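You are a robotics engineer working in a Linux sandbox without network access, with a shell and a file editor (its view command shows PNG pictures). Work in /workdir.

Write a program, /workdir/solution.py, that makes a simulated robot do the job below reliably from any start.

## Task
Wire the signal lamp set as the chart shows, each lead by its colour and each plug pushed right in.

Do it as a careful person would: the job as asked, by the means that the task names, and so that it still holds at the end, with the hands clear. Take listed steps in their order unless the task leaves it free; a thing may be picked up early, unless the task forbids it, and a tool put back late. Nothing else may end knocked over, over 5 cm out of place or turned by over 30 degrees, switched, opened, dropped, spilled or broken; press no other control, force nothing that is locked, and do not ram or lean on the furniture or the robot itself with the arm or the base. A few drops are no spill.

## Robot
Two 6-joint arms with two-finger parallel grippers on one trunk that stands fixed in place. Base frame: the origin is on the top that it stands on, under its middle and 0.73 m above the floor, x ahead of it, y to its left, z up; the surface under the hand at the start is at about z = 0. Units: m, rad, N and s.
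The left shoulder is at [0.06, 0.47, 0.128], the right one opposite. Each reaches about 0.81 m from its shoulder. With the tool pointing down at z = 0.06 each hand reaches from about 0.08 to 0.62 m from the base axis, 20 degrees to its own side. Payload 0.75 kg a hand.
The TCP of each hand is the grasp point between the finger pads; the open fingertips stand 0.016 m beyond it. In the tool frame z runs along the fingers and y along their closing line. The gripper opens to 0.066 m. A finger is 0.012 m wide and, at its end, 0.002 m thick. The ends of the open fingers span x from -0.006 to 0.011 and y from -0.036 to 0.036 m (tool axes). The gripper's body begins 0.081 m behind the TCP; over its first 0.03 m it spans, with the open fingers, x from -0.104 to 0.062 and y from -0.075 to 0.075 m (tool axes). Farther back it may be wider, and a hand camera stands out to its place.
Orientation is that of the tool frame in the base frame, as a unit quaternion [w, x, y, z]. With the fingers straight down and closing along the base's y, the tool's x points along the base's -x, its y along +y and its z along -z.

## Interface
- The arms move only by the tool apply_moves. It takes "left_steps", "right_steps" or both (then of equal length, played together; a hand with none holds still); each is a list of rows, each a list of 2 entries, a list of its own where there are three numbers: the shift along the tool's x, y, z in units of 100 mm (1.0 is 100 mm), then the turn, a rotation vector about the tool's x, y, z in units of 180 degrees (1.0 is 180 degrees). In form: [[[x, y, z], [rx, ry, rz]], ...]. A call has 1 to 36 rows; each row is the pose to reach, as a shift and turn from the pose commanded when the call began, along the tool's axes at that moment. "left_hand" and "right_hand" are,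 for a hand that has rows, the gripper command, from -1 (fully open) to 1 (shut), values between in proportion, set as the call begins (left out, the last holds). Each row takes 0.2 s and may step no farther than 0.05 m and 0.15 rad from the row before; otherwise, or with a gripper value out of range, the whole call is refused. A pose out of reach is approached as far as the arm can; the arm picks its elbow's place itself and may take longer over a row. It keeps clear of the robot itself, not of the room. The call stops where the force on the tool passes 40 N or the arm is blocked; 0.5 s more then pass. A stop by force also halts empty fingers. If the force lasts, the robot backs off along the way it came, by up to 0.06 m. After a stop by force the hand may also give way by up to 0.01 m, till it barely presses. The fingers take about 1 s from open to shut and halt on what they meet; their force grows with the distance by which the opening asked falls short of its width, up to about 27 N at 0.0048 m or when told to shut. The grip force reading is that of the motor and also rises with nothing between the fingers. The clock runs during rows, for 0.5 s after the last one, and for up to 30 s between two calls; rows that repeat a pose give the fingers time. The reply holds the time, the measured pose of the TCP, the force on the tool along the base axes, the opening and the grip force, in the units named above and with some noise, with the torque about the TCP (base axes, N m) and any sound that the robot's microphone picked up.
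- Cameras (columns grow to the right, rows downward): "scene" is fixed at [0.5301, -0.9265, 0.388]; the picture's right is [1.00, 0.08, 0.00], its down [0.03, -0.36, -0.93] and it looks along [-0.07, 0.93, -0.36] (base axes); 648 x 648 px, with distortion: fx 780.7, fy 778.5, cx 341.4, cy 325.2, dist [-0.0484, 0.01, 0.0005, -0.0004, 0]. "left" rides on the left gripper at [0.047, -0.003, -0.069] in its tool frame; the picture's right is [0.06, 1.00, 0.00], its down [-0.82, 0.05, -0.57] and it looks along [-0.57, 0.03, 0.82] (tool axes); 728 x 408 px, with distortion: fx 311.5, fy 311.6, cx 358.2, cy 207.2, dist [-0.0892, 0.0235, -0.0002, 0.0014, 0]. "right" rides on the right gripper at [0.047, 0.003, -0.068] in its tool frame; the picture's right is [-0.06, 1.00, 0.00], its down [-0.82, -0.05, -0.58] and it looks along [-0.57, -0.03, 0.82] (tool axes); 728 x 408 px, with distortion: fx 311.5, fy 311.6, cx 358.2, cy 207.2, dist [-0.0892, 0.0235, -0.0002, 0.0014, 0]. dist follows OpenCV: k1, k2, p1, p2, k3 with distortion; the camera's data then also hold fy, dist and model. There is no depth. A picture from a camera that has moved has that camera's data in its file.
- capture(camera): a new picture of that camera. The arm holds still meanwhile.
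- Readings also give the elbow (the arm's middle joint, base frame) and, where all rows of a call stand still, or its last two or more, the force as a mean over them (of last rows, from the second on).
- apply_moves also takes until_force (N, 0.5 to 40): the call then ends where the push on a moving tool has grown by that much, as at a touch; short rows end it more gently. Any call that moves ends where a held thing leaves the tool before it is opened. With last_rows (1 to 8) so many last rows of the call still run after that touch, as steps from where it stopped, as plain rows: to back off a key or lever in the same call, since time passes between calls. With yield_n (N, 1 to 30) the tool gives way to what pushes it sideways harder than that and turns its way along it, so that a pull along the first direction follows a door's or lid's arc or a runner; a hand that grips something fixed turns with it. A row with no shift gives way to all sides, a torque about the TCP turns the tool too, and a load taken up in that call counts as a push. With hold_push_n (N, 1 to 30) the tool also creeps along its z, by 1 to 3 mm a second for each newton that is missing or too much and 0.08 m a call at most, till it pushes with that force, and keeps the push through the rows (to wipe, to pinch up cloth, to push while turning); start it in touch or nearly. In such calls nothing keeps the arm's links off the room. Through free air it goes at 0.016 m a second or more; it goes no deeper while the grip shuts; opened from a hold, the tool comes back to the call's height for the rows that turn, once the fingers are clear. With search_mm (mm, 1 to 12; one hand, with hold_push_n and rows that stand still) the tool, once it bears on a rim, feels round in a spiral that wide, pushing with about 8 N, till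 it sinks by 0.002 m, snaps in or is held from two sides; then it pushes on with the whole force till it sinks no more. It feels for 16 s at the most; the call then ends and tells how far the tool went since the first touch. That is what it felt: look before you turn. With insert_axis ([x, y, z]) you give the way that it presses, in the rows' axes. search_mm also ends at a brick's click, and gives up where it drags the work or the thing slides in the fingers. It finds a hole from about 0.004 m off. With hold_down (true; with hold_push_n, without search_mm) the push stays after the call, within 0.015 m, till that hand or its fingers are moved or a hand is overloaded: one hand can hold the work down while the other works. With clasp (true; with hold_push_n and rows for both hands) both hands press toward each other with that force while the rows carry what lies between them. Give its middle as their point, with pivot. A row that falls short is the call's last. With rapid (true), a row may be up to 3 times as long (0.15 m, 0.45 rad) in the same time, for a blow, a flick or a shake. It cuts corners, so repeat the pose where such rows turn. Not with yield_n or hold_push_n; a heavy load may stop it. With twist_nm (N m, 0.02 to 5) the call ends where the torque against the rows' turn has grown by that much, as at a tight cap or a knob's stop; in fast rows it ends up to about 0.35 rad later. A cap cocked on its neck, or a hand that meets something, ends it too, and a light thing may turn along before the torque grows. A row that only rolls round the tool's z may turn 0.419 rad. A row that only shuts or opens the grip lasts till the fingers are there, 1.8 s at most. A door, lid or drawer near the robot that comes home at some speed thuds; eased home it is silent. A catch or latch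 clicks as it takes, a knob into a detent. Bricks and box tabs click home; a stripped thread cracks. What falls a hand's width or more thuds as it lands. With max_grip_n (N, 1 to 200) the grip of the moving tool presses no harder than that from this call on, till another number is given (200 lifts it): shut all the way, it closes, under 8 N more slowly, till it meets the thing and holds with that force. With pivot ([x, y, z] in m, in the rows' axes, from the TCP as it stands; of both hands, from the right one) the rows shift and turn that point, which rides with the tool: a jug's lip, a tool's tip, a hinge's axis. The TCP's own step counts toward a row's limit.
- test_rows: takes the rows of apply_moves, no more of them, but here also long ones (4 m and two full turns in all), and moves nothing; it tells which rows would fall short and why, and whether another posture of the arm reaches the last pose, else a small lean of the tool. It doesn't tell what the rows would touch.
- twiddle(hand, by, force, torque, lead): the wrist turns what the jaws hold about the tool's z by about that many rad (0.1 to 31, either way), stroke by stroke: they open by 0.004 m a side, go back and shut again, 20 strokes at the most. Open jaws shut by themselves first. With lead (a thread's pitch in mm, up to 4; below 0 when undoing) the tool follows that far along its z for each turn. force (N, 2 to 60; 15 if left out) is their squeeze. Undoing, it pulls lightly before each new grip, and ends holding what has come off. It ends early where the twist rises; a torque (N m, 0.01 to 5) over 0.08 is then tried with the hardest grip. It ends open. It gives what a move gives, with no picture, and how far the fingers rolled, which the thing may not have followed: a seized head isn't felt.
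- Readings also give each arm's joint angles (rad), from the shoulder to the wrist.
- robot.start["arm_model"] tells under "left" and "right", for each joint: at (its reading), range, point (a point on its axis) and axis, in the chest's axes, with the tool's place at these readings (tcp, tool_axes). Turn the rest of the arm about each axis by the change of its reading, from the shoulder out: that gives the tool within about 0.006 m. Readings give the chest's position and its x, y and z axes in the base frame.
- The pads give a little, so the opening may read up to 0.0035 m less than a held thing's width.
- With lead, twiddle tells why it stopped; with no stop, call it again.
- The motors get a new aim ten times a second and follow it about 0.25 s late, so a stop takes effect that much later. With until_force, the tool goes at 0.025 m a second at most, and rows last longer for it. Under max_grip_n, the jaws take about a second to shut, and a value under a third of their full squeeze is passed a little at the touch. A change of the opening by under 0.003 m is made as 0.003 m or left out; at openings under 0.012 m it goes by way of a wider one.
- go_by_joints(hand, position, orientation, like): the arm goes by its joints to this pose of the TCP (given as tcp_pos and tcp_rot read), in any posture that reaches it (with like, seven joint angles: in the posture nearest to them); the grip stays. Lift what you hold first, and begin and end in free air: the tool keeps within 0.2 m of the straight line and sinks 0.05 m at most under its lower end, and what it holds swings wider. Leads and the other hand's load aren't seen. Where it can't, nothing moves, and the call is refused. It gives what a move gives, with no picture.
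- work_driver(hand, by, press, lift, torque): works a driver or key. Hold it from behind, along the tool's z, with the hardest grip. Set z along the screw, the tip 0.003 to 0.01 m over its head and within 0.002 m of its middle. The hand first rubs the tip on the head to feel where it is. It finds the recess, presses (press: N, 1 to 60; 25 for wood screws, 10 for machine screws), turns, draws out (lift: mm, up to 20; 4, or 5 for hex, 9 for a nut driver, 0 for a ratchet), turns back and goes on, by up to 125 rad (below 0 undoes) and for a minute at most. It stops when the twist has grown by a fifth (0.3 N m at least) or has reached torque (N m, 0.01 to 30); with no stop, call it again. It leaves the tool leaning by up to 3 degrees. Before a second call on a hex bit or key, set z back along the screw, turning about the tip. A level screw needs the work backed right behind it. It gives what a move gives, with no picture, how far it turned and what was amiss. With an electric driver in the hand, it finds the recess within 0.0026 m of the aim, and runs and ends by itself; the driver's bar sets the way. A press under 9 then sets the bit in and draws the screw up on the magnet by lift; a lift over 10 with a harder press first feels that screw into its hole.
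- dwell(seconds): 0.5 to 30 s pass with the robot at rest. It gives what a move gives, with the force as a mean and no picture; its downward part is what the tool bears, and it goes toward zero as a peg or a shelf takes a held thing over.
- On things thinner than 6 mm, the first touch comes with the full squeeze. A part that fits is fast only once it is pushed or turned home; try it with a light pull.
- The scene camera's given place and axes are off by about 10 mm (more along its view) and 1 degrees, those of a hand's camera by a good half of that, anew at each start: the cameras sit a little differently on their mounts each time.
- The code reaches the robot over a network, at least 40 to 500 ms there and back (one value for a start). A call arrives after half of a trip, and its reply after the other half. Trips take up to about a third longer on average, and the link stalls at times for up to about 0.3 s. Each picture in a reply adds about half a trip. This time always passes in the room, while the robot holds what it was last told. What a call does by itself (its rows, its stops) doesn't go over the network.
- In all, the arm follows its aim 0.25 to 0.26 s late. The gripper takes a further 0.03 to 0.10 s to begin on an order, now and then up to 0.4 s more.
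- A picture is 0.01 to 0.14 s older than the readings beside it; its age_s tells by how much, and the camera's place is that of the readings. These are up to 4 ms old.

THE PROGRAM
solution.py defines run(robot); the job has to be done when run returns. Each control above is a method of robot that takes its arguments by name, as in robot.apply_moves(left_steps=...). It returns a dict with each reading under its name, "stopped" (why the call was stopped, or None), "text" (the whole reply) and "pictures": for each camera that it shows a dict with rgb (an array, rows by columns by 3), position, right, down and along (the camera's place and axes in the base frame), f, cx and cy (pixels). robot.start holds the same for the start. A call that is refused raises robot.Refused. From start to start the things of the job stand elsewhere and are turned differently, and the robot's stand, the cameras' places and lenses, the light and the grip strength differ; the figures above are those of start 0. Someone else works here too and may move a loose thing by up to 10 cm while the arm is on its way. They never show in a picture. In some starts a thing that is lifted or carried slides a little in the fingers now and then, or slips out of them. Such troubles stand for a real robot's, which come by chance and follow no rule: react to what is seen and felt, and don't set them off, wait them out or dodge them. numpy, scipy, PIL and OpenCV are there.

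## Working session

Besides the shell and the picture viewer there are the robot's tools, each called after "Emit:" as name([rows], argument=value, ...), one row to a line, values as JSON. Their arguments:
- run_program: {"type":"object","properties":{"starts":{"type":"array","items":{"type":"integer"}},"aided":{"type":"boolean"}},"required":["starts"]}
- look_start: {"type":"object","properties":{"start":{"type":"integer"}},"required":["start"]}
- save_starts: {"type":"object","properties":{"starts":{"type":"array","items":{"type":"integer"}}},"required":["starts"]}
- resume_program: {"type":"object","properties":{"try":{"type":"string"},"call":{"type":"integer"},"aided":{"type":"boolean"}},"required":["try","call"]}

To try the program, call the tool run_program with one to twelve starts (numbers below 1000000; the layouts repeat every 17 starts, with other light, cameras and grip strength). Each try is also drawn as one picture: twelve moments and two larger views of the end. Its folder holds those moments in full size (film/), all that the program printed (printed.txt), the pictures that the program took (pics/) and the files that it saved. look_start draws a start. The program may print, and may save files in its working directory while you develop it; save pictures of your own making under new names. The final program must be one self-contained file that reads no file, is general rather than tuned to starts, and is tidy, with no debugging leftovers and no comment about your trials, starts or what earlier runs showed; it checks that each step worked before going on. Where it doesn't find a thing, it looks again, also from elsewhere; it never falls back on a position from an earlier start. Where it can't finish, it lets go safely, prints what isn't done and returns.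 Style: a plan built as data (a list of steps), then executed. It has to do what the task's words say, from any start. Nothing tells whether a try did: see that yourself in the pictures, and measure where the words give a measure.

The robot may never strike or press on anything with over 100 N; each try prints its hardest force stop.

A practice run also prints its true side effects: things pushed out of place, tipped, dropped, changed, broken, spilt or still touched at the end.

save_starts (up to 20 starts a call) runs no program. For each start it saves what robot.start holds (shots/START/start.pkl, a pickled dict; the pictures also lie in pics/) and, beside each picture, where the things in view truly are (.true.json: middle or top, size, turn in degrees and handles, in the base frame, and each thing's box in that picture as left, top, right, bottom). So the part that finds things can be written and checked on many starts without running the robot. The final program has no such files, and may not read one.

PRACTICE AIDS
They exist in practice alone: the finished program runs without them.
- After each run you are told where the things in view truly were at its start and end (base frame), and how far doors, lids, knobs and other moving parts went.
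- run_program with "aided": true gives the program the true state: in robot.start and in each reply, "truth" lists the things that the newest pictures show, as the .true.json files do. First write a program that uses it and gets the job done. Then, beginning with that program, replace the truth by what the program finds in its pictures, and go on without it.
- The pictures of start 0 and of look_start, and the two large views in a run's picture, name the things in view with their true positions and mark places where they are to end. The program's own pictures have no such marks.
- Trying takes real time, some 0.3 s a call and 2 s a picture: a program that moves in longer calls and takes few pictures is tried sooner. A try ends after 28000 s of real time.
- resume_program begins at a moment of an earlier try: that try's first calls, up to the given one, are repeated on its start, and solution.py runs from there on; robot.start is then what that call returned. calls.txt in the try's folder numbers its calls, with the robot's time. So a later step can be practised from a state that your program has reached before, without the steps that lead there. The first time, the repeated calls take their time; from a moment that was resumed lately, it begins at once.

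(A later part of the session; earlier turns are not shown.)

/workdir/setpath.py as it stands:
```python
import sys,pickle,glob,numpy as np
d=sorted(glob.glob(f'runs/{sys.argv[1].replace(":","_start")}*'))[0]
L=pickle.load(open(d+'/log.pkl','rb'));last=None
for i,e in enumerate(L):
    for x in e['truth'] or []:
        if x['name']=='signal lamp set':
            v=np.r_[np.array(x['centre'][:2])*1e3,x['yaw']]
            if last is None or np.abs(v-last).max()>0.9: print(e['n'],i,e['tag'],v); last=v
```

```bash
cd /workdir && cat src/x_log.py src/x_main.py; cat notes.py over.py pics.py
```

```text
import pickle, inspect, time, traceback
from copy import deepcopy
np.set_printoptions(precision=4,suppress=True,linewidth=200)
class Abort(BaseException):pass
TROUBLES=[];MOST=14;LOG=[];MOVES=[];STATES={};NOTES=[];J=[None];COL=[None]
def say(*a): NOTES.append(' '.join(str(x) for x in a))
class Spy:
    def __init__(s,r,n=0): s.r=r;s.start=r.start;s.Refused=r.Refused;s.n=n;s.clock=0
    def capture(s,camera):
        J[0] and keep(J[0]);r=s.r.capture(camera=camera);s.n+=1;d=dict(r['pictures'][camera]);d['rgb']=cv2.imencode('.jpg',d['rgb'],[cv2.IMWRITE_JPEG_QUALITY,97,cv2.IMWRITE_JPEG_SAMPLING_FACTOR,cv2.IMWRITE_JPEG_SAMPLING_FACTOR_444])[1]
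        e=dict(cam=camera,pic=d,truth=r.get('truth'),tag=tag(),n=s.n)
        if J[0]:
            e.update(set=J[0].bench.set,filled=dict(J[0].bench.filled))
            for h in J[0].hands:
                if h.side==camera:e.update(read=h.read,tool=h.tool,width=h.width,mount=h.mount,given=h.given,held=h.held and (h.held.middle,h.held.axis))
        LOG.append(e);say(s.n,'PIC',len(LOG)-1,camera,e['tag']);return r
    def apply_moves(s,**k):
        J[0] and keep(J[0]);r=s.r.apply_moves(**k);s.n+=1;h='left' if 'left_steps' in k else 'right';s.clock=r['clock']
        MOVES.append(dict(n=s.n,side=h,tag=tag(),args=k,reply={a:b for a,b in r.items() if a.startswith(h) or a=='clock'}))
        ex=[l[:150] for l in r['text'].split('\n') if not l.startswith(('left_','right_','chest','clock','left joints','right joints','stops so far'))]
        say(s.n,h[0],tag(),len(k[h+'_steps']),r[h+'_tcp_pos'],'F',r[h+'_ft_force'],'w',r[h+'_grip_width'],round(r[h+'_gripper_force']),*ex);return r
def tag():
    f=inspect.currentframe().f_back.f_back;o=[]
    while f and f.f_code.co_name not in('main','run'):o.append(f.f_code.co_name);f=f.f_back
    return '/'.join(n for n in o[::-1] if n not in('play','follow','capture','look','w','move','execute','attempt','<genexpr>','trace','apply_moves'))
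def spy(cls,name,after):
    f=getattr(cls,name) if cls else globals()[name]
    def w(*a,**k):
        r=f(*a,**k);after(r,*a,**k);return r
    setattr(cls,name,w) if cls else globals().__setitem__(name,w)
TS=[None]
def truth_of(col,p):
    for e in LOG:
        for x in e['truth'] or []:
            if x['name']=='signal lamp set':TS[0]=pose([*x['centre'][:2],0],turn([0,0,np.radians(x['yaw']-90)]))
    T=[x for x in LOG[-1]['truth'] or [] if x['name']==col+' plug']
    if not T or TS[0] is None:return 'tilt %.0f'%angle_between(p.axis,-UP)
    p=p.moved(TS[0]@inverse(J[0].bench.set))
    x=min(T,key=lambda x:np.linalg.norm(x['centre']-p.at(.0285)))
    return 'err %s tilt %.0f/%s z%s'%(((p.at(.0285)-x['centre'])*1e3).round(1),angle_between(p.axis,-UP),x['tilt'],x['centre'][2])
_tr=Hand.trace
def trace(h,pt,pl,**k):
    q=h.linkage.joints(h.read);l=h.lead[:3]/FRICTION[:3];want=(pl[-1]-carry(h.tool,pt))@np.linalg.inv(h.linkage.levers(q,pt)[:3]);_tr(h,pt,pl,**k)
    say('   off',((carry(h.tool,pt)-pl[-1])*1e3).round(1))
Hand.trace=trace
spy(Hand,'shove',lambda r,h,pt,pl,f:say('   %dN'%f,((carry(h.tool,pt)-pl)*1e3).round(1)))
spy(Job,'choose_plug',lambda r,j,*a:say('   pick',r[0].side,r[2],'q',np.degrees(r[0].linkage.joints(r[3])).round(),'lean %.0f'%np.degrees(np.arcsin(r[3][2,1]))))
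def hs(p): return '%.1f@%.0f d%.1f s%.2f'%(p.from_tip(PAD)*1e3,p.angle,(p.middle-PAD)@np.cross([0,1,0],p.axis)*1e3,p.score)
spy(None,'find_held',lambda r,v,c,e:say('   held',hs(e),'->',hs(r)))
spy(Job,'check_grip',lambda r,j,h,c,*a,**k:h.held and say('   grip',r,truth_of(c,h.held.moved(h.tool)),'tip',(carry(inverse(j.bench.set)@h.tool,h.held.at(0))*1e3).round(1)))
spy(Job,'loose_plugs',lambda r,j,v,c,*a,**k:[say('   ',c,(1e3*carry(inverse(j.bench.set),p.middle)).round().astype(int),'h%.0f s%.2f'%(heading_of(p.axis),p.score)) for p in r if c==COL[0]])
spy(Job,'enter',lambda r,*a:say('   entered',r))
spy(Job,'hover',lambda r,j,h,c,*a:say('   corded',r,truth_of(c,h.held.moved(h.tool))))
_learn=Bench.learn
def learn(b,h,v,s):
    d=0 if b.set is None else ((s.pivot-carry(b.set@inverse(s.frame),s.pivot))*1e3).round(1)
    _learn(b,h,v,s);say('   face %d/%d'%(s.hits,s.misses),d,'set',b.state[:2],round(np.degrees(b.state[2]),1),np.degrees(h.offsets).round(1))
Bench.learn=learn
def keep(job):
    STATES[job.robot.n]=deepcopy(dict(job={k:v for k,v in vars(job).items() if k not in('robot','hands','bench')},bench={k:v for k,v in vars(job.bench).items() if k!='hands'},hands=[{k:v for k,v in vars(h).items() if k not in('robot','linkage','model','text')} for h in job.hands]))
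def plain(x):
    if isinstance(x,Plug):return 'Plug(%s,%s,%r)'%(x.middle.tolist(),x.axis.tolist(),float(x.score))
    if isinstance(x,np.ndarray):return 'np.array(%s)'%x.tolist()
    if isinstance(x,np.generic):return repr(x.item())
    if isinstance(x,dict):return '{'+','.join(plain(k)+':'+plain(v) for k,v in x.items())+'}'
    if isinstance(x,(list,tuple)):return '['+','.join(map(plain,x))+']'
    return repr(x)
def step(name):
    f=getattr(Job,name)
    def w(j,*a):
        COL[0]=a and a[0];keep(j);say('==',j.robot.n,name,*a)
        try: return f(j,*a)
        except Trouble as t:
            say('!!',t);print(j.robot.n,end=' ');TROUBLES.append(t)
            if len(TROUBLES)>=MOST:raise Abort(str(t))
            raise
        except Exception as t:
            say('!! BUG',t);print(traceback.format_exc()[-700:]);TROUBLES.append(t)
            if len(TROUBLES)>=MOST:raise Abort(str(t))
            raise
    setattr(Job,name,w)
for n in('find_set','read_chart','pick','make_upright','plug_in','push_home','inspect','recover'):step(n)
_init=Job.__init__
def init(j,r):
    _init(j,r);J[0]=j
    if RESTORE:
        vars(j).update(RESTORE['job']);vars(j.bench).update(RESTORE['bench'])
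        for h,d in zip(j.hands,RESTORE['hands']):vars(h).update(d)
Job.__init__=init
RESTORE=None;AT=0;main=run
def run(robot):
    try: main(Spy(robot,AT))
    except (Exception,Abort): print(traceback.format_exc()[-600 if len(TROUBLES)<MOST else -90:])
    finally:
        pickle.dump(LOG,open('log.pkl','wb'));pickle.dump(MOVES,open('moves.pkl','wb'));open('notes.txt','w').write('\n'.join(NOTES)+'\n');pickle.dump({k:plain(v) for k,v in STATES.items()},open('states.pkl','wb'))
        print('home',J[0].home,'filled',len(J[0].bench.filled),'pics',len(LOG))
_ex=execute;UNTIL=None
def execute(job,step):
    if RESTORE and job.wiring and (step in SURVEY or step.arguments and step.arguments[1] in job.home):return True
    r=_ex(job,step)
    if UNTIL in job.home:TROUBLES.extend([0]*MOST);raise Abort('done')
    return r
DROP=0;RNG=[None];DROPS=[]
_am=Spy.apply_moves
def apply_moves(s,**k):
    r=_am(s,**k);side='left' if 'left_steps' in k else 'right';h=J[0].hands[side=='right'];t=MOVES[-1]['tag']
    if RNG[0] is None:RNG[0]=np.random.default_rng(int(1e4*s.start['left_tcp_pos'][0])+int(s.start['pictures']['scene']['f']*100))
    if h.held and r[side+'_grip_width']>.009 and not r['stopped'] and len(DROPS)<4 and not any(w in t for w in('shove','grip','bear','let_up','lay_down')) and RNG[0].random()<DROP:
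        DROPS.append(t);say('!! DROP',t);print('DROP',t.split('/')[-2:],end=' ');z=[[[0,0,0],[0,0,0]]]
        _am(s,**{side+'_steps':z,side+'_hand':0.4});r=_am(s,**{side+'_steps':z,side+'_hand':1})
    return r
Spy.apply_moves=apply_moves
# notes.py RUN [from to] : compact view of a run's notes
import sys,glob,re
d=sorted(glob.glob(f'runs/{sys.argv[1].replace(":","_start")}*'))[0];a,b=(map(int,sys.argv[2:4]) if sys.argv[3:] else (0,9999));n=0;o=''
for l in open(d+'/notes.txt'):
    l=l.rstrip();m=re.match(r'(== )?(\d+) ',l)
    if m:n=int(m[2])
    if not a<=n<=b:continue
    l=re.sub(r'\[\s+','[',l);l=re.sub(r'\s+\]',']',l);l=re.sub(r',? +',' ',l);l=re.sub(r'(\w+/)+(\w+/\w+)',r'\2',l)
    if re.match(r'\d+ [lr] ',l):
        if re.search(r'travel',l) and len(l.split())<=13:continue
        l=re.sub(r'-?0\.\d{3,4}\b',lambda m:'%.0f'%(1e3*float(m[0])),l)
    l=re.sub(r' w 11 3[012]\b','',l);l=re.sub(r'F \[(\S+) (\S+) (\S+)\]',lambda m:'F%.0f,%.0f,%.0f'%tuple(map(float,m.groups())),l);l=re.sub(r'(left|right) \S*check_grip','',l)
    if l.startswith(' face'):l=l.split(' set ')[0]
    if l.startswith(' held'):l=' held'+l.split('->')[1]
    o+=(' |' if l[0]==' ' else '\n')+l[:170]
print(o)
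# usage: over.py RUN : one line per plug
import sys,glob,re
for d in sorted(glob.glob(f'runs/{sys.argv[1].replace(":","_start")}*')):
    o='';prev=''
    for l in open(d+'/notes.txt'):
        w=l.split()
        if not w: continue
        if w[0]=='==' and w[2]=='pick':o+=' | %s:%s%s '%(w[1],w[3][:3],w[4])
        elif w[0]=='!!':o+=' ['+l[3:].strip()[:70]+']'
        elif w[0]=='entered':o+='E' if w[1]=='True' else 'e'
        elif w[0]=='corded':o+='c'*(w[1]=='True')
        elif len(w)>2 and w[0].isdigit():
            t=w[-1] if w[1]=='PIC' else w[2]
            o+=next((c for k,c in(('board_views','v'),('pick/grip','P'),('fetch/straddle/shove','F'),('swing/grip','S'),('hand_over/grip','H'),('lay_down/let_go/grip','L'),('push_home/grip','U'),('scene/overlook','O'),('return_to','R')) if t.endswith(k) and (c not in 'OR' or w[1]=='PIC')),'')
        elif re.match(r'\d+N',w[0]) and 'snap' in prev:o+=w[0][:-1]
        prev=l
    print(d[5:],o)
from dev import *
d=sorted(glob.glob(f'runs/{sys.argv[1].replace(":","_start")}*'))[0];L=load(d);ims=[];I=[int(i) for i in sys.argv[2:] if i[0]!='x'];sc=[float(i[1:]) for i in sys.argv[2:] if i[0]=='x']
for i in I:
    e=L[i];im=e['pic']['rgb'].copy()
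    if e['cam']=='scene': im=cv2.resize(im,(408,408),interpolation=cv2.INTER_AREA)
    cv2.putText(im,'%d %s'%(i,e['tag']),(5,400),0,.7,(0,255,0),2);ims.append(im)
sheet(ims,cols=2 if len(I)<5 else 3,scale=sc[0] if sc else .6)
```

```bash
cd /workdir && python over.py 033:31 | cut -c1-2500; python over.py 033:26 | cut -c1-1500; ls runs/033_start31*/ | head; ls runs/033_start31*/film | head -20
```

```text
033_start31  | 22:red3 vPSEU17 | 72:red6 vPHEU23 | 124:bla2 vPHEU20 | 180:bla1 vvPL | 199:bla1 vP [DROP work_through/make_upright/pick] [the plug slipped from the fingers] [the plug slipped from the fingers] | 217:bla1 vPHHHHL | 260:bla1 vPHL | 291:bla1 v [the black plug is not where it was seen] [the black plug is not where it was seen] | 298:bla1 vvvvPP [the fingers missed the black plug] | 323:bla1 vPL | 344:bla1 vvvPP [the fingers missed the black plug] [the fingers missed the black plug] | 363:bla1 vvvP [DROP work_through/make_upright/swing/travel] [the plug slipped from the fingers] [no plug stands in the socket] | 392:yel4 vP [DROP work_through/pick] [the plug slipped from the fingers] | 412:yel4 vPSEU23 | 473:yel7 vPL | 490:yel7 vPSEU17 | 541:blu0 vPS [DROP work_through/plug_in/hover] [the plug slipped from the fingers] | 573:blu0 vPSE13 | 620:blu5 vPHEU27v | 683:red3  | 683:red6  | 683:bla2  | 683:bla1 v [the black plug is not where it was seen] | 691:bla1 vvvv [the black plug is not where it was seen] | 712:bla1 vvvvvvvvvFvvvvvv [the black plug is not where it was seen] | 775:bla1 vvvvvvvvPL | 815:bla1 vvvvvvvvFvvvvv [the black plug is not where it was seen] [the black plug is not where it was seen] | 871:bla1 vvvvvvFvvvvvFvvvvv [the black plug is not where it was seen] [no plug stands in the socket] | 948:yel4  | 948:yel7  | 948:blu0  | 948:blu5 v | 950:red3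  | 950:red6  | 950:bla2  | 950:bla1 vvvvvvFvvvvvvvvPL | 1021:bla1 vvvvvvF [the right hand was stopped: stopped in row 14 (right hand): the arm wa] [the right hand was stopped: stopped in row 14 (right hand): the arm wa] | 1050:bla1 vvvvvvvvv [the black plug is not where it was seen] | 1085:bla1 vvvvvvvvvvvvFvvvvvvFvvvvvvvvv [the right hand was stopped: stopped in row 4 (right hand): the force o] | 1198:bla1 vvvvvvvvvFvvvvvvvvvvFvvvvvvvvvvvvFvvv [the right hand was stopped: out of reach] | 1339:bla1 v [the right hand was stopped: out of reach]
033_start26  | 19:red3 vPHE13 | 63:red6 vP [DROP work_through/make_upright/hand_over/bring] [the plug slipped from the fingers] | 82:red6 vvFvPHE11 | 146:bla2 vPHEU17 | 197:bla1 vvvPHEU13 | 250:yel4 vPS [DROP work_through/plug_in/enter/settle/shift] [the plug slipped from the fingers] | 286:yel4 vPL | 304:yel4 vPS [DROP work_through/plug_in/hover] [the plug slipped from the fingers] | 337:yel4 vPL | 356:yel4 vPS [DROP work_through/plug_in/enter/settle/shift] [the plug slipped from the fingers] | 391:yel4 vvvFvPSEU25 | 470:yel7 vPSSE11 | 523:blu0 vPSE11 | 567:blu5 vPHE11v
calls.txt
film
film.png
log.pkl
moves.pkl
notes.txt
pics
printed.txt
solution.py
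states.pkl
00_0s.png
01_170s.png
02_389s.png
03_791s.png
04_1200s.png
05_1472s.png
06_1807s.png
07_2084s.png
08_2458s.png
09_3063s.png
10_3296s.png
11_3528s.png
```

```bash
cd /workdir && python notes.py 033:31 180 392 | grep -v "settle\|shove\|park/" | cut -c1-200
```

```text
== 180 pick black 1
181 PIC 42 scene seek/scene | black [97 209 17] h57 s0.69
182 l board_views/travel 14 [488 182 202] F-7,6,-2 w 66 0
183 PIC 43 left seek/board_views | face 76/1 [-1.3 1.9 -0.5] | black [97 215 16] h72 s0.63
184 l board_views/travel 8 [532 272 210] F-8,4,-4 w 66 0
185 PIC 44 left seek/board_views | black [98 213 16] h63 s0.81 | pick left 0.0225 q [-33. 30. 40. 10. 81. 82.] lean 0
186 l pick/travel 30 [545 182 85] F-0,1,1 w 32 0
187 PIC 45 left work_through/pick
188 l pick/straddle 6 [542 190 47] F7,-5,-1 w 32 0
190 l pick/straddle 6 [544 190 28] F2,-0,2 w 23 0
192 l pick/grip 1 [541 190 27] F2,-0,0 w 11 33
193 l work_through/pick 5 [539 190 99] F-2,2,-3 w 11 33
194 PIC 46  | held 21.0@57 d5.5 s0.96 | grip False err [-0.1 0.1 1.5] tilt 68/66 z0.094 tip [105.1 241.6 84.6]
== 194 make_upright black 1
195 l lay_down/travel 36 [584 114 168] F-8,4,-2 w 11 33
196 l lay_down/travel 16 [605 92 51] F1,-2,2 w 11 34
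197 l make_upright/lay_down 7 [604 92 28] F1,-0,2 w 11 33
198 l let_go/grip 1 [603 92 26] F-2,1,1 w 32 0
199 l make_upright/lay_down 6 [601 94 0.1] F-1,-0,-2 w 32 0
== 199 pick black 1
200 PIC 47 scene seek/scene | black [178 121 16] h-99 s0.77
201 l board_views/travel 36 [548 140 199] F10,-5,4 w 66 0
202 l board_views/travel 1 [548 140 199] F10,-7,3 w 66 0
203 PIC 48 left seek/board_views | face 45/6 [0.7 -0.4 -1.4] | black [174 127 16] h-99 s0.77 | pick left 0.0225 q [-28. 24. 36. -25. 53. -103.] lean -16
204 l pick/travel 31 [601 108 76] F2,-1,1 w 32 0
205 PIC 49 left make_upright/pick
206 l pick/straddle 6 [605 91 42] F-10,6,0 w 32 0
208 l pick/straddle 5 [605 89 25] F5,-2,6 w 23 1
210 l pick/grip 1 [603 90 24] F5,-3,0 w 11 33
211 l make_upright/pick 5 [601 92 85] F-1,0,-3 w 11 33
!! DROP make_upright/pick
212 l make_upright/pick 1 [601 92 85] F3,-2,-2 w 20 0
213 l make_upright/pick 1 [600 92 86] F-2,1,-3 w 0.0 26
!! the plug slipped from the fingers
!! the plug slipped from the fingers
== 213 recover
214 l recover/grip 1 [601 92 87] F5,-3,-2 w 24 0
215 l work_through/recover 4 [598 92 123] F-11,6,-2 w 24 0
216 r recover/grip 1 [411 -422 219] F4,1,1 w 24 0
217 r work_through/recover 3 [411 -422 219] F3,-0,1 w 24 0
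== 217 pick black 1
218 PIC 50 scene seek/scene
219 l overlook/travel 25 [389 159 240] F6,-5,2 w 24 0
220 PIC 51 left follow_set/overlook | face 236/0 [0.3 0.1 0.4] | black [173 126 16] h-59 s0.86
221 l board_views/travel 11 [547 142 194] F-9,5,-3 w 66 0
222 PIC 52 left seek/board_views | face 64/5 [0.5 -2.2 -2.1] | black [171 132 15] h-54 s0.88 | pick left 0.0225 q [-30. 25. 36. -15. 52. -150.] lean 0
223 l pick/travel 36 [598 109 97] F-1,1,1 w 32 0
224 l pick/travel 3 [598 110 75] F1,-1,2 w 32 0
225 PIC 53 left work_through/pick
226 l pick/straddle 6 [607 96 40] F-7,6,1 w 32 0
228 l pick/straddle 5 [609 92 23] F2,-1,2 w 23 0
230 l pick/grip 1 [610 96 23] F6,-4,1 w 12 33
231 l work_through/pick 5 [608 97 88] F1,-0,-3 w 12 33
232 PIC 54  | held 20.8@50 d-2.8 s0.88 | grip False err [0.1 1.9 0.] tilt 79/89 z0.08 tip [186.7 111. 74.7]
== 232 make_upright black 1
233 l hand_over/bring 36 [595 30 117] F9,-7,-0 w 12 33
234 l hand_over/bring 14 [583 8 109] F9,-8,0 w 12 32
235 PIC 55  | held 21.3@46 d-4.9 s0.88 | grip False err [0.6 -4. 2.1] tilt 32/38 z0.108 tip [168.3 35. 86.1]
236 r make_upright/hand_over 27 [564 -43 141] F-7,-6,-2 w 45 0
237 PIC 56 right make_upright/hand_over | face 36/7 [0. 0.1 -0.8]
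238 r make_upright/hand_over 5 [578 -22 133] F-8,-8,0 w 45 0
242 r hand_over/grip 1 [581 -15 127] F6,1,7 w 0.0 23
243 r hand_over/grip 1 [580 -15 127] F3,-0,5 w 45 0
244 PIC 57  | held 21.2@46 d-4.4 s0.89 | grip False err [-5.6 -13.6 6.3] tilt 33/39 z0.104 tip [168.4 35.3 86.4]
245 r make_upright/hand_over 4 [555 -33 142] F7,6,1 w 45 0
246 PIC 58 right make_upright/hand_over | face 49/2 [0.4 -0.4 -0.4]
247 r make_upright/hand_over 5 [575 -21 132] F-7,-6,-2 w 45 0
252 r hand_over/grip 1 [578 -14 129] F-4,-4,9 w 5 33
253 r hand_over/grip 1 [578 -14 128] F2,-2,9 w 45 0
254 r make_upright/hand_over 7 [529 -88 192] F6,4,-0 w 45 0
256 l lay_down/travel 36 [602 79 165] F-3,2,-2 w 12 33
257 l lay_down/travel 12 [603 92 55] F2,-2,2 w 12 33
258 l make_upright/lay_down 7 [603 90 28] F-2,1,1 w 12 32
259 l let_go/grip 1 [602 90 28] F-0,0,1 w 32 0
260 l make_upright/lay_down 6 [599 89 98] F-1,0,-3 w 32 0
== 260 pick black 1
261 PIC 59 scene seek/scene | black [168 121 16] h-60 s0.84
262 l board_views/travel 36 [540 142 198] F10,-7,3 w 66 0
263 l board_views/travel 1 [540 142 198] F9,-6,2 w 66 0
264 PIC 60 left seek/board_views | face 102/5 [-0.1 -1.5 -1.7] | black [166 127 16] h-61 s0.88 | pick left 0.0225 q [-29. 27. 42. -24. 47. -136.] lean 0
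265 l pick/travel 36 [596 107 76] F1,-0,1 w 32 0
266 l pick/travel 2 [596 107 75] F1,-1,3 w 32 0
267 PIC 61 left make_upright/pick
268 l pick/straddle 6 [600 92 39] F-9,6,1 w 32 0
270 l pick/straddle 6 [602 91 22] F0,0,4 w 23 0
272 l pick/grip 1 [604 93 22] F6,-4,4 w 12 33
273 l make_upright/pick 5 [602 94 86] F-0,1,-2 w 12 33
274 PIC 62  | held 21.5@49 d-1.2 s0.88 | grip False err [0.1 1.7 1.9] tilt 84/89 z0.079 tip [180.5 104.5 77.7]
275 l hand_over/bring 36 [593 32 117] F9,-6,-1 w 12 33
276 l hand_over/bring 14 [582 10 106] F4,-1,-2 w 12 33
277 PIC 63  | held 21.6@56 d1.4 s0.98 | grip False err [0. 0.8 3.6] tilt 37/36 z0.105 tip [165.2 48.3 85.9]
278 r make_upright/hand_over 27 [566 -44 139] F-7,-4,-0 w 45 0
279 PIC 64 right make_upright/hand_over | face 61/8 [-0. 0.8 1.]
280 r make_upright/hand_over 5 [580 -0.02 132] F-7,-4,0 w 45 0
282 r hand_over/grip 1 [577 -9 128] F-6,-4,1 w 12 33
283 l let_go/grip 1 [582 10 106] F3,-1,-2 w 40 0
284 l make_upright/hand_over 7 [538 67 181] F7,-5,0 w 40 0
286 PIC 65  | held 48.6@33 d-0.8 s0.89 | face 39/0 [0.1 -0.4 0.2] | grip True err [1.2 2.8 -0.5] tilt 36/36 z0.105 tip [166.9 49.9 81.5]
287 r lay_down/travel 36 [567 -98 167] F-0,-0,-2 w 12 33
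288 r lay_down/travel 13 [569 -115 72] F0,0,1 w 12 33
289 r make_upright/lay_down 7 [568 -119 45] F2,1,3 w 12 33
290 r let_go/grip 1 [567 -119 42] F-4,-2,1 w 32 0
291 r make_upright/lay_down 5 [564 -121 105] F-1,-0,-4 w 32 0
== 291 pick black 1
292 PIC 66 scene seek/scene | black [158 -71 16] h121 s0.82
293 r board_views/travel 29 [493 -107 197] F-3,-2,-2 w 66 0
294 PIC 67 right seek/board_views | black [160 -68 14] h-54 s0.82 | pick right 0.04 q [36. 28. 40. 0. 54. -90.] lean -24
295 r pick/travel 32 [570 -102 82] F0,2,2 w 32 0
296 PIC 68 right make_upright/pick
!! the black plug is not where it was seen
!! the black plug is not where it was seen
== 296 recover
297 l work_through/recover 3 [418 417 218] F5,-1,0 w 40 0
298 r work_through/recover 4 [568 -103 124] F-0,-0,-3 w 32 0
== 298 pick black 1
299 PIC 69 scene seek/scene
301 l overlook/travel 15 [389 156 232] F-3,4,-2 w 40 0
302 PIC 70 left follow_set/overlook | face 226/0 [0.2 1.5 2.2] | black [165 -64 17] h120 s0.75
304 r board_views/travel 16 [521 -149 186] F-6,-4,-3 w 66 0
305 PIC 71 right seek/board_views | face 91/12 [-0.9 1. -3.3] | black [163 -68 16] h-55 s0.64
306 r board_views/travel 5 [515 -156 190] F7,5,2 w 66 0
307 PIC 72 right seek/board_views | face 96/11 [0.3 1.1 -1.4] | black [166 -70 16] h-54 s0.55
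309 l board_views/travel 12 [534 274 192] F-8,3,-2 w 66 0
310 PIC 73 left seek/board_views
312 r board_views/travel 13 [531 -329 201] F-8,-3,-3 w 66 0
313 PIC 74 right seek/board_views | black [161 -68 16] h-57 s0.66 | pick right 0.04 q [34. 28. 39. 6. 54. -92.] lean -24
314 r pick/travel 32 [575 -106 80] F2,0,3 w 32 0
315 PIC 75 right work_through/pick
316 r pick/straddle 6 [585 -98 42] F-8,-5,0 w 32 0
318 r pick/straddle 5 [586 -98 29] F7,6,2 w 23 0
320 r pick/grip 1 [585 -98 35] F-2,-1,9 w 0.0 31
321 r pick/grip 1 [586 -99 31] F1,1,8 w 31 0
!! the fingers missed the black plug
== 321 recover
322 l work_through/recover 3 [424 415 218] F4,-1,1 w 66 0
323 r work_through/recover 7 [585 -100 125] F-9,-5,-2 w 32 0
== 323 pick black 1
324 PIC 76 scene seek/scene
326 l overlook/travel 15 [390 160 232] F-5,6,-4 w 66 0
327 PIC 77 left follow_set/overlook | face 209/0 [-0.5 0.4 1.4] | black [179 -56 17] h137 s0.71
329 r board_views/travel 17 [526 -140 182] F-7,-6,-2 w 66 0
330 PIC 78 right seek/board_views | face 87/7 [-0.2 0.6 -0.7] | black [177 -53 16] h131 s0.76 | pick right 0.04 q [38. 22. 30. -12. 57. 86.] lean 24
331 r pick/travel 23 [597 -102 78] F3,1,2 w 32 0
332 PIC 79 right work_through/pick
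333 r pick/straddle 6 [605 -94 40] F-10,-5,0 w 32 0
336 r pick/straddle 4 [609 -100 29] F7,4,5 w 23 0
338 r pick/grip 1 [606 -100 29] F5,3,3 w 11 33
339 r work_through/pick 5 [603 -100 86] F-8,-6,-2 w 11 33
340 PIC 80  | held 45.4@104 d-4.7 s0.83 | grip False err [-0. -2.8 4.] tilt 89/90 z0.072 tip [144.9 -35.1 75.4]
== 340 make_upright black 1
341 r lay_down/travel 27 [532 -262 61] F1,1,2 w 11 33
342 r make_upright/lay_down 8 [531 -264 34] F-1,2,10 w 11 33
343 r let_go/grip 1 [532 -264 30] F-2,1,4 w 31 0
344 r make_upright/lay_down 6 [533 -267 102] F-4,-2,-2 w 32 0
== 344 pick black 1
345 PIC 81 scene seek/scene | black [79 -427 16] h69 s0.66
346 r board_views/travel 31 [462 -452 217] F5,1,2 w 66 0
347 PIC 82 right seek/board_views | face 27/1 [-2.9 0.5 -1.1] | black [111 -219 17] h46 s0.66
348 r board_views/travel 13 [514 -257 210] F-8,-5,-4 w 66 0
349 PIC 83 right seek/board_views | black [112 -222 16] h43 s0.67
351 l board_views/travel 12 [536 273 192] F-9,4,-3 w 66 0
352 PIC 84 left seek/board_views | pick right 0.04 q [16. 54. 92. 46. 30. 119.] lean -8
354 r pick/travel 35 [510 -279 71] F0,-0,2 w 32 0
355 PIC 85 right make_upright/pick
356 r pick/straddle 5 [522 -261 44] F-4,-2,1 w 32 0
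358 r pick/straddle 5 [526 -258 32] F-0,0,6 w 22 0
360 r pick/grip 1 [523 -258 36] F2,1,0 w 2 33
361 r pick/grip 1 [523 -258 36] F1,1,1 w 32 0
!! the fingers missed the black plug
!! the fingers missed the black plug
== 361 recover
362 l work_through/recover 3 [423 416 221] F5,-1,3 w 66 0
363 r work_through/recover 6 [521 -258 127] F-1,-1,-3 w 32 0
== 363 pick black 1
364 PIC 86 scene seek/scene
366 l overlook/travel 15 [389 159 230] F-4,5,-3 w 66 0
367 PIC 87 left follow_set/overlook | face 210/0 [-0.5 -0. 0.4] | black [-59 209 17] h-177 s0.64
368 l board_views/travel 7 [369 190 217] F4,-5,2 w 66 0
369 PIC 88 left seek/board_views | face 127/0 [-0. -0.1 0.5] | black [-72 -42 44] h-93 s0.52
370 l board_views/travel 12 [543 273 197] F-8,2,-3 w 66 0
371 PIC 89 left seek/board_views
373 r board_views/travel 13 [530 -330 200] F-9,-3,-3 w 66 0
374 PIC 90 right seek/board_views | black [98 -214 15] h71 s0.91 | pick right 0.04 q [14. 51. 87. 45. 42. 92.] lean 0
375 r pick/travel 29 [510 -277 78] F1,1,1 w 32 0
376 PIC 91 right work_through/pick
377 r pick/straddle 6 [516 -252 44] F-5,-2,2 w 32 0
379 r pick/straddle 5 [518 -254 27] F-1,-0,7 w 23 0
381 r pick/grip 1 [516 -254 26] F1,-0,4 w 11 33
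382 r work_through/pick 5 [512 -255 93] F-1,-0,-3 w 11 33
383 PIC 92  | held 40.1@56 d0.9 s0.88 | face 55/0 [0.7 -0.5 2.5] | grip True err [0.4 -0.4 1.3] tilt 90/89 z0.082 tip [102.5 -183. 83.5]
== 383 make_upright black 1
384 r swing/travel 36 [525 -266 133] F6,3,-1 w 11 33
385 r swing/travel 8 [529 -271 86] F0,3,2 w 11 33
!! DROP swing/travel
386 r swing/travel 1 [531 -276 85] F-0,1,2 w 20 0
387 r swing/travel 1 [531 -277 85] F2,2,3 w 1 33
!! the plug slipped from the fingers
== 387 recover
388 l work_through/recover 3 [418 416 222] F5,-1,3 w 66 0
389 r recover/grip 1 [532 -281 84] F0,-0,2 w 24 0
390 r work_through/recover 4 [533 -280 132] F-1,0,-3 w 24 0
== 390 push_home black 1
!! no plug stands in the socket
== 390 recover
391 l work_through/recover 3 [418 416 222] F4,-2,2 w 66 0
392 r work_through/recover 3 [533 -280 132] F-1,1,-3 w 24 0
== 392 pick yellow 4
```

```bash
cd /workdir && python pics.py 033:31 45 46 55 57 65 67 68 75 85 x0.7
```

```text
(no output)
```

View /workdir/v/a.png

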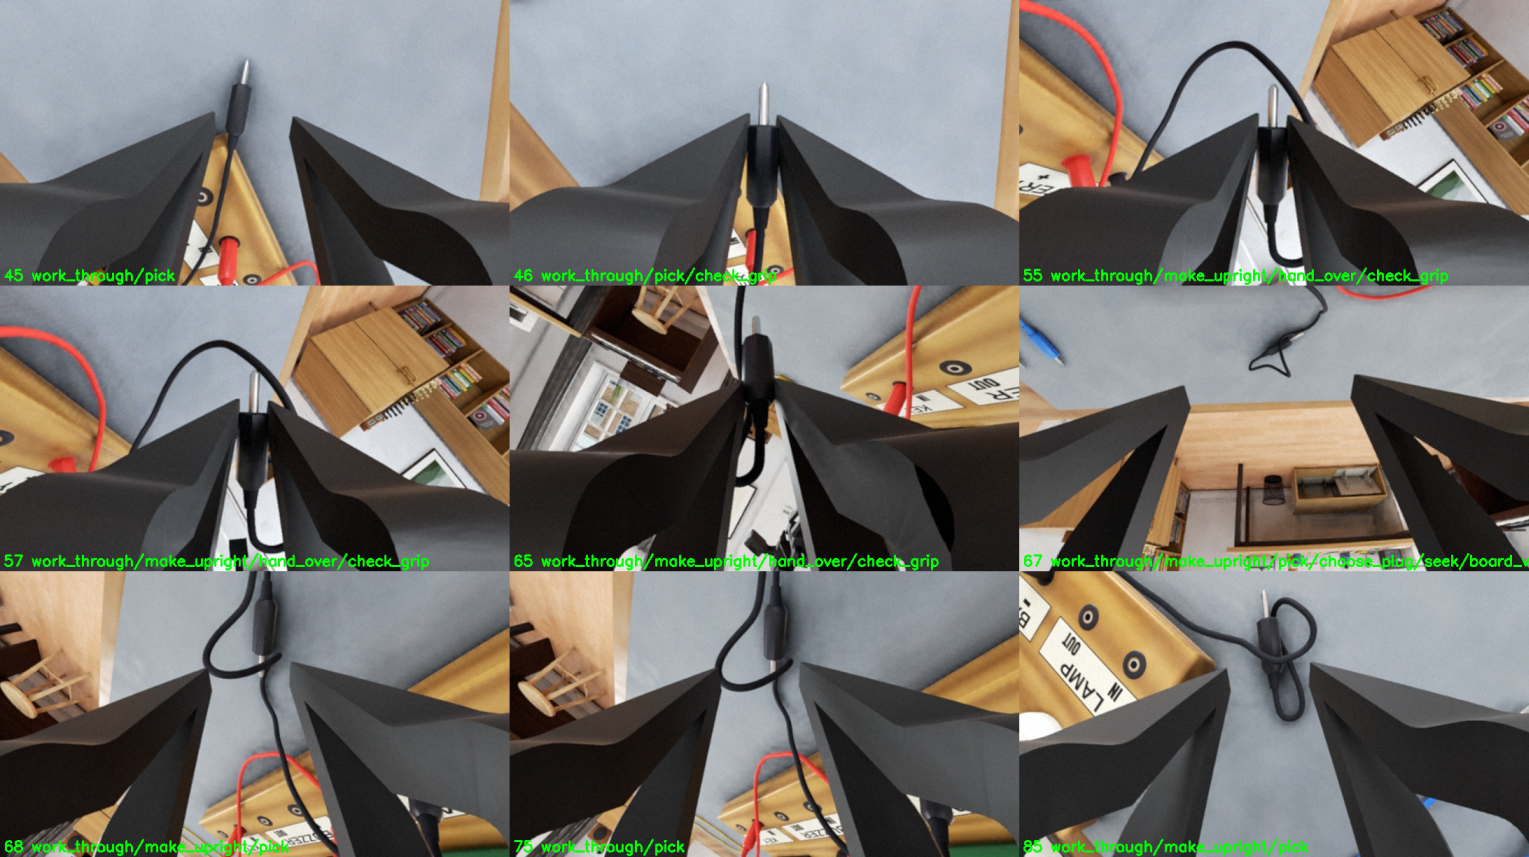

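```bash
cd /workdir; python setpath.py 033:31 | tail -12; python notes.py 033:31 700 1340 | grep "fetch/grip\|choose_plug/fetch \|fetch/straddle\|stopped" | cut -c1-150 | tail -42; python over.py 028 | cut -c1-260
```

```text
1 0 init/__init__/__init__ [432. -22.  87.]
928 226 work_through/pick/choose_plug/seek/scene [431. -22.  87.]
1327 338 work_through/pick/choose_plug/seek/scene [460. -67.  87.]
1333 340 work_through/pick/choose_plug/seek/board_views [ 485. -111.   86.]
1044 r fetch/grip 1 [530 -253 29] F4,3,2 w 7 0
1046 r fetch/grip 1 [530 -252 27] F-4,-1,5 w 2 12
1047 r choose_plug/fetch 17 [551 -262 49] F8,4,-0 w 2 12 stopped in row 14 (right hand): the arm was blocked; the commanded pose is now the measured o
!! the right hand was stopped: stopped in row 14 (right hand): the arm was blocked; the commanded pose is now the measured one
!! the right hand was stopped: stopped in row 14 (right hand): the arm was blocked; the commanded pose is now the measured one
1126 r fetch/straddle 5 [536 -235 46] F2,1,2 w 32 0
1129 r fetch/straddle 5 [534 -235 28] F2,1,2 w 23 0
1131 r fetch/grip 1 [535 -235 28] F-3,-0,4 w 8 1
1133 r fetch/grip 1 [536 -235 28] F2,1,6 w 0.0 33
1134 r fetch/grip 1 [530 -238 28] F-6,-3,10 w 31 0
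1135 r choose_plug/fetch 7 [528 -240 134] F-0,-0,-3 w 32 0
1154 r fetch/straddle 5 [537 -242 44] F3,1,2 w 32 0
1156 r fetch/straddle 5 [537 -236 28] F1,-1,3 w 23 0
1158 r fetch/grip 1 [537 -238 28] F5,2,2 w 7 0
1160 r fetch/grip 1 [536 -238 28] F-4,-1,4 w 0 33
1161 r fetch/grip 1 [530 -241 28] F-8,-2,10 w 31 0
1162 r choose_plug/fetch 7 [527 -242 131] F-1,-1,-3 w 32 0
1193 r fetch/straddle 5 [0.32 -225 44] F-0,1,2 w 32 0
1196 r fetch/straddle 6 [320 -223 33] F-1,0,0 w 23 0 stopped in row 4 (right hand): the force on the tool passed its limit at 50 N (the readings are f
!! the right hand was stopped: stopped in row 4 (right hand): the force on the tool passed its limit at 50 N (the readings are from after the stop); t
1227 r fetch/straddle 5 [316 -294 43] F0,-0,2 w 32 0
1229 r fetch/straddle 5 [318 -293 27] F-1,1,3 w 23 0
1231 r fetch/grip 1 [320 -294 27] F2,-0,4 w 9 2
1233 r fetch/grip 1 [320 -294 27] F4,1,2 w 0.0 26
1234 r fetch/grip 1 [310 -293 27] F-6,-3,9 w 31 0
1235 r choose_plug/fetch 7 [307 -295 137] F0,1,-2 w 32 0
1266 r fetch/straddle 5 [0.56 -134 45] F10,5,-0 w 32 0
1269 r fetch/straddle 4 [561 -135 30] F11,6,-0 w 23 0
1271 r fetch/grip 1 [560 -138 29] F-4,-2,1 w 8 0
1273 r fetch/grip 1 [560 -138 28] F-13,-7,4 w 8 2
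1274 r choose_plug/fetch 17 [637 -269 51] F-11,-2,-1 w 0 0
1275 r fetch/grip 1 [637 -268 51] F-12,-2,-2 w 32 0
1276 r choose_plug/fetch 6 [621 -273 132] F-2,-1,-2 w 32 0
1316 r fetch/straddle 5 [581 -263 40] F-1,-2,2 w 32 0
1318 r fetch/straddle 4 [583 -257 25] F-0,0,2 w 23 0
1320 r fetch/grip 1 [582 -264 24] F2,1,-0 w 8 0
1322 r fetch/grip 1 [584 -264 24] F-2,-1,6 w 3 3
1323 r choose_plug/fetch 36 [616 -335 45] F7,2,-1 w 3 4
1324 r choose_plug/fetch 27 [616 -348 45] F-4,12,-1 w 3 2
1325 r fetch/grip 1 [617 -353 45] F-2,12,-1 w 28 0
1326 r choose_plug/fetch 6 [613 -360 113] F-7,10,-6 w 29 0
!! the right hand was stopped: out of reach
028_start101  | 25:red3 vPScE11 | 71:red6 vPHEU17 | 121:bla2 vPHE13 | 166:bla1 vvPHHHHL | 206:bla1 vvPHEU23 | 262:yel4 vPSE13 | 306:yel7 vPSEU20 | 355:blu0 vPSEU17 | 404:blu5 vPHEU13v
028_start102  | 22:red3 vPScE13 | 70:red6 vPHE11 | 113:bla2 vPHE13 | 157:bla1 vPHeEU13 | 219:yel4 vPSEU23 | 270:yel7 vPL | 287:yel7 vPSEU17 | 336:blu0 vPSEU20 | 387:blu5 vPSEU23v
028_start103  | 19:red3 vPScE13 | 67:red6 vPHEU17 | 117:bla2 vPHE11 | 160:bla1 vPHE11 | 206:yel4 vPSE13 | 249:yel7 vPL | 266:yel7 vPSEU20 | 316:blu0 vPSE11 | 357:blu5 vPHEU25v
028_start104  | 37:red3 vPHEU20 | 91:red6 vPHEU25 | 145:bla2 vPScE13 | 194:bla1 vvvPHEU25 | 252:yel4 vPSceeEU13 | 329:yel7 vPSEU23 | 379:blu0 vPSEU13 | 427:blu5 vPHEU13v
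028_start105  | 19:red3 vPSEU13 | 66:red6 vPHEU17 | 117:bla2 vPHEU20 | 170:bla1 vPHOEU20 | 223:yel4 vPSeE13 | 275:yel7 vPSEU25 | 328:blu0 vPSEU17 | 379:blu5 vPHEU17v
028_start106  | 19:red3 vPSEU13 | 67:red6 vPHEU17 | 116:bla2 vPHE13 | 160:bla1 vPHEU20 | 213:yel4 vPSE11 | 255:yel7 vPSE13 | 298:blu0 vPSSEU17 | 358:blu5 vPHEU23v
028_start107  | 19:red3 vPSE11 | 61:red6 vPHE11 | 103:bla2 vPHEU20 | 157:bla1 vPHEU20 | 208:yel4 vPScE11 | 255:yel7 vPL | 272:yel7 vPSE11 | 313:blu0 vPScE11 | 360:blu5 vPHeEU23v
028_start108  | 19:red3 vPSSEU13 | 77:red6 vPHeeE11 | 139:bla2 vPHEU20 | 191:bla1 vvPHE11 | 234:yel4 vPScE13 | 282:yel7 vPL | 300:yel7 vPSEU13 | 348:blu0 vPSeEU23 | 409:blu5 vPHEU17v
028_start110  | 21:red3 vPScE13 | 69:red6 vPHEU13 | 119:bla2 vPHE13 | 163:bla1 vPHE11 | 204:yel4 vPSEU17 | 254:yel7 vPL | 271:yel7 vPSeEU17 | 330:blu0 vPSeEU13 | 389:blu5 vPH [the set is not where it was] | 429:blu5 EU17v
028_start112  | 19:red3 vPScE11 | 67:red6 vPHEU20 | 117:bla2 vPHE13 | 161:bla1 vPHE13 | 207:yel4 vPSEU20 | 259:yel7 vPL | 276:yel7 vPSEU20 | 326:blu0 vPSEU13 | 377:blu5 vPHE11v
```

```bash
cd /workdir && python notes.py 033:31 683 830 | grep "PIC\|!!" | cut -c1-150 | sed 's/face [0-9/]* \[[^]]*\] | //' | head -50
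```

```text
683 PIC 153 right inspect/board_views | face 81/2 [1.8 -0.2 -1.7]
684 PIC 154 scene seek/scene | black [-158 -222 15] h-102 s0.57
686 PIC 155 right seek/board_views | black [132 -217 16] h-4 s0.76 | pick right 0.04 q [26. 49. 78. -5. 40. -145.] lean -8
689 PIC 156 right work_through/pick
!! the black plug is not where it was seen
692 PIC 157 scene seek/scene
696 PIC 158 left follow_set/overlook | black [-158 -222 15] h-102 s0.57
699 PIC 159 right seek/board_views | black [133 -218 16] h-6 s0.66
701 PIC 160 right seek/board_views | black [121 -218 15] h167 s0.65
704 PIC 161 left seek/board_views
707 PIC 162 right seek/board_views | black [121 -219 15] h167 s0.56 | pick right 0.04 q [26. 49. 78. -6. 40. -143.] lean -8
710 PIC 163 right work_through/pick
!! the black plug is not where it was seen
713 PIC 164 scene seek/scene
717 PIC 165 left follow_set/overlook | black [-62 211 16] h-176 s0.65
719 PIC 166 left seek/board_views | black [-73 -40 44] h-93 s0.53
722 PIC 167 right seek/board_views | black [121 -219 16] h167 s0.51
725 PIC 168 left seek/board_views
728 PIC 169 right seek/board_views | black [120 -221 14] h161 s0.37
731 PIC 170 left seek/board_views | face 109/2 [0.9 -1. -2.9]
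734 PIC 171 right seek/board_views | black [121 -219 16] h167 s0.48
737 PIC 172 left seek/board_views | face 66/0 [0.3 0.4 -0.5]
740 PIC 173 right seek/board_views | black [122 -218 16] h167 s0.48
742 PIC 174 right fetch/board_views | face 103/0 [-1.2 -1.1 2.1]
753 PIC 175 scene seek/scene | black [-62 210 16] h-176 s0.65
756 PIC 176 left seek/board_views | black [-70 45 44] h-105 s0.48
759 PIC 177 right seek/board_views | black [-107 244 16] h87 s0.54
762 PIC 178 left seek/board_views
765 PIC 179 right seek/board_views | black [86 -113 16] h-86 s0.57
768 PIC 180 left seek/board_views | face 109/3 [0.1 -1.4 -3.]
771 PIC 181 right seek/board_views | black [121 -192 16] h162 s0.58 | pick right 0.04 q [22. 28. 38. 13. 83. 37.] lean 8
773 PIC 182 right work_through/pick
!! the black plug is not where it was seen
776 PIC 183 scene seek/scene
779 PIC 184 left follow_set/overlook | black [-62 210 16] h-177 s0.65
781 PIC 185 left seek/board_views | black [-68 47 44] h-106 s0.50
784 PIC 186 right seek/board_views | black [122 -219 16] h167 s0.46
787 PIC 187 left seek/board_views
790 PIC 188 right seek/board_views | black [122 -220 15] h166 s0.37
793 PIC 189 left seek/board_views | face 108/4 [0.6 -0.2 -2.1]
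796 PIC 190 right seek/board_views | black [127 -194 14] h162 s0.47
799 PIC 191 left seek/board_views | face 65/0 [0.1 0.6 0.8]
802 PIC 192 right seek/board_views | black [122 -218 16] h166 s0.52 | pick right 0.04 q [19. 30. 41. 12. 83. 30.] lean 8
804 PIC 193 right work_through/pick
811 PIC 194  | held 40.0@79 d0.8 s0.85 | grip False err [-0.9 -2.8 -0.9] tilt 90/92 z0.087 tip [87.9 -215.2 86.1]
816 PIC 195 scene seek/scene
819 PIC 196 left follow_set/overlook | black [-62 210 16] h-176 s0.66
821 PIC 197 left seek/board_views | black [-72 -41 44] h-100 s0.54
824 PIC 198 right seek/board_views | black [144 -222 17] h108 s0.27
827 PIC 199 left seek/board_views
```

```bash
cd /workdir && python pics.py 033:31 155 156 165 167 182 198 x0.7
```

```text
(no output)
```

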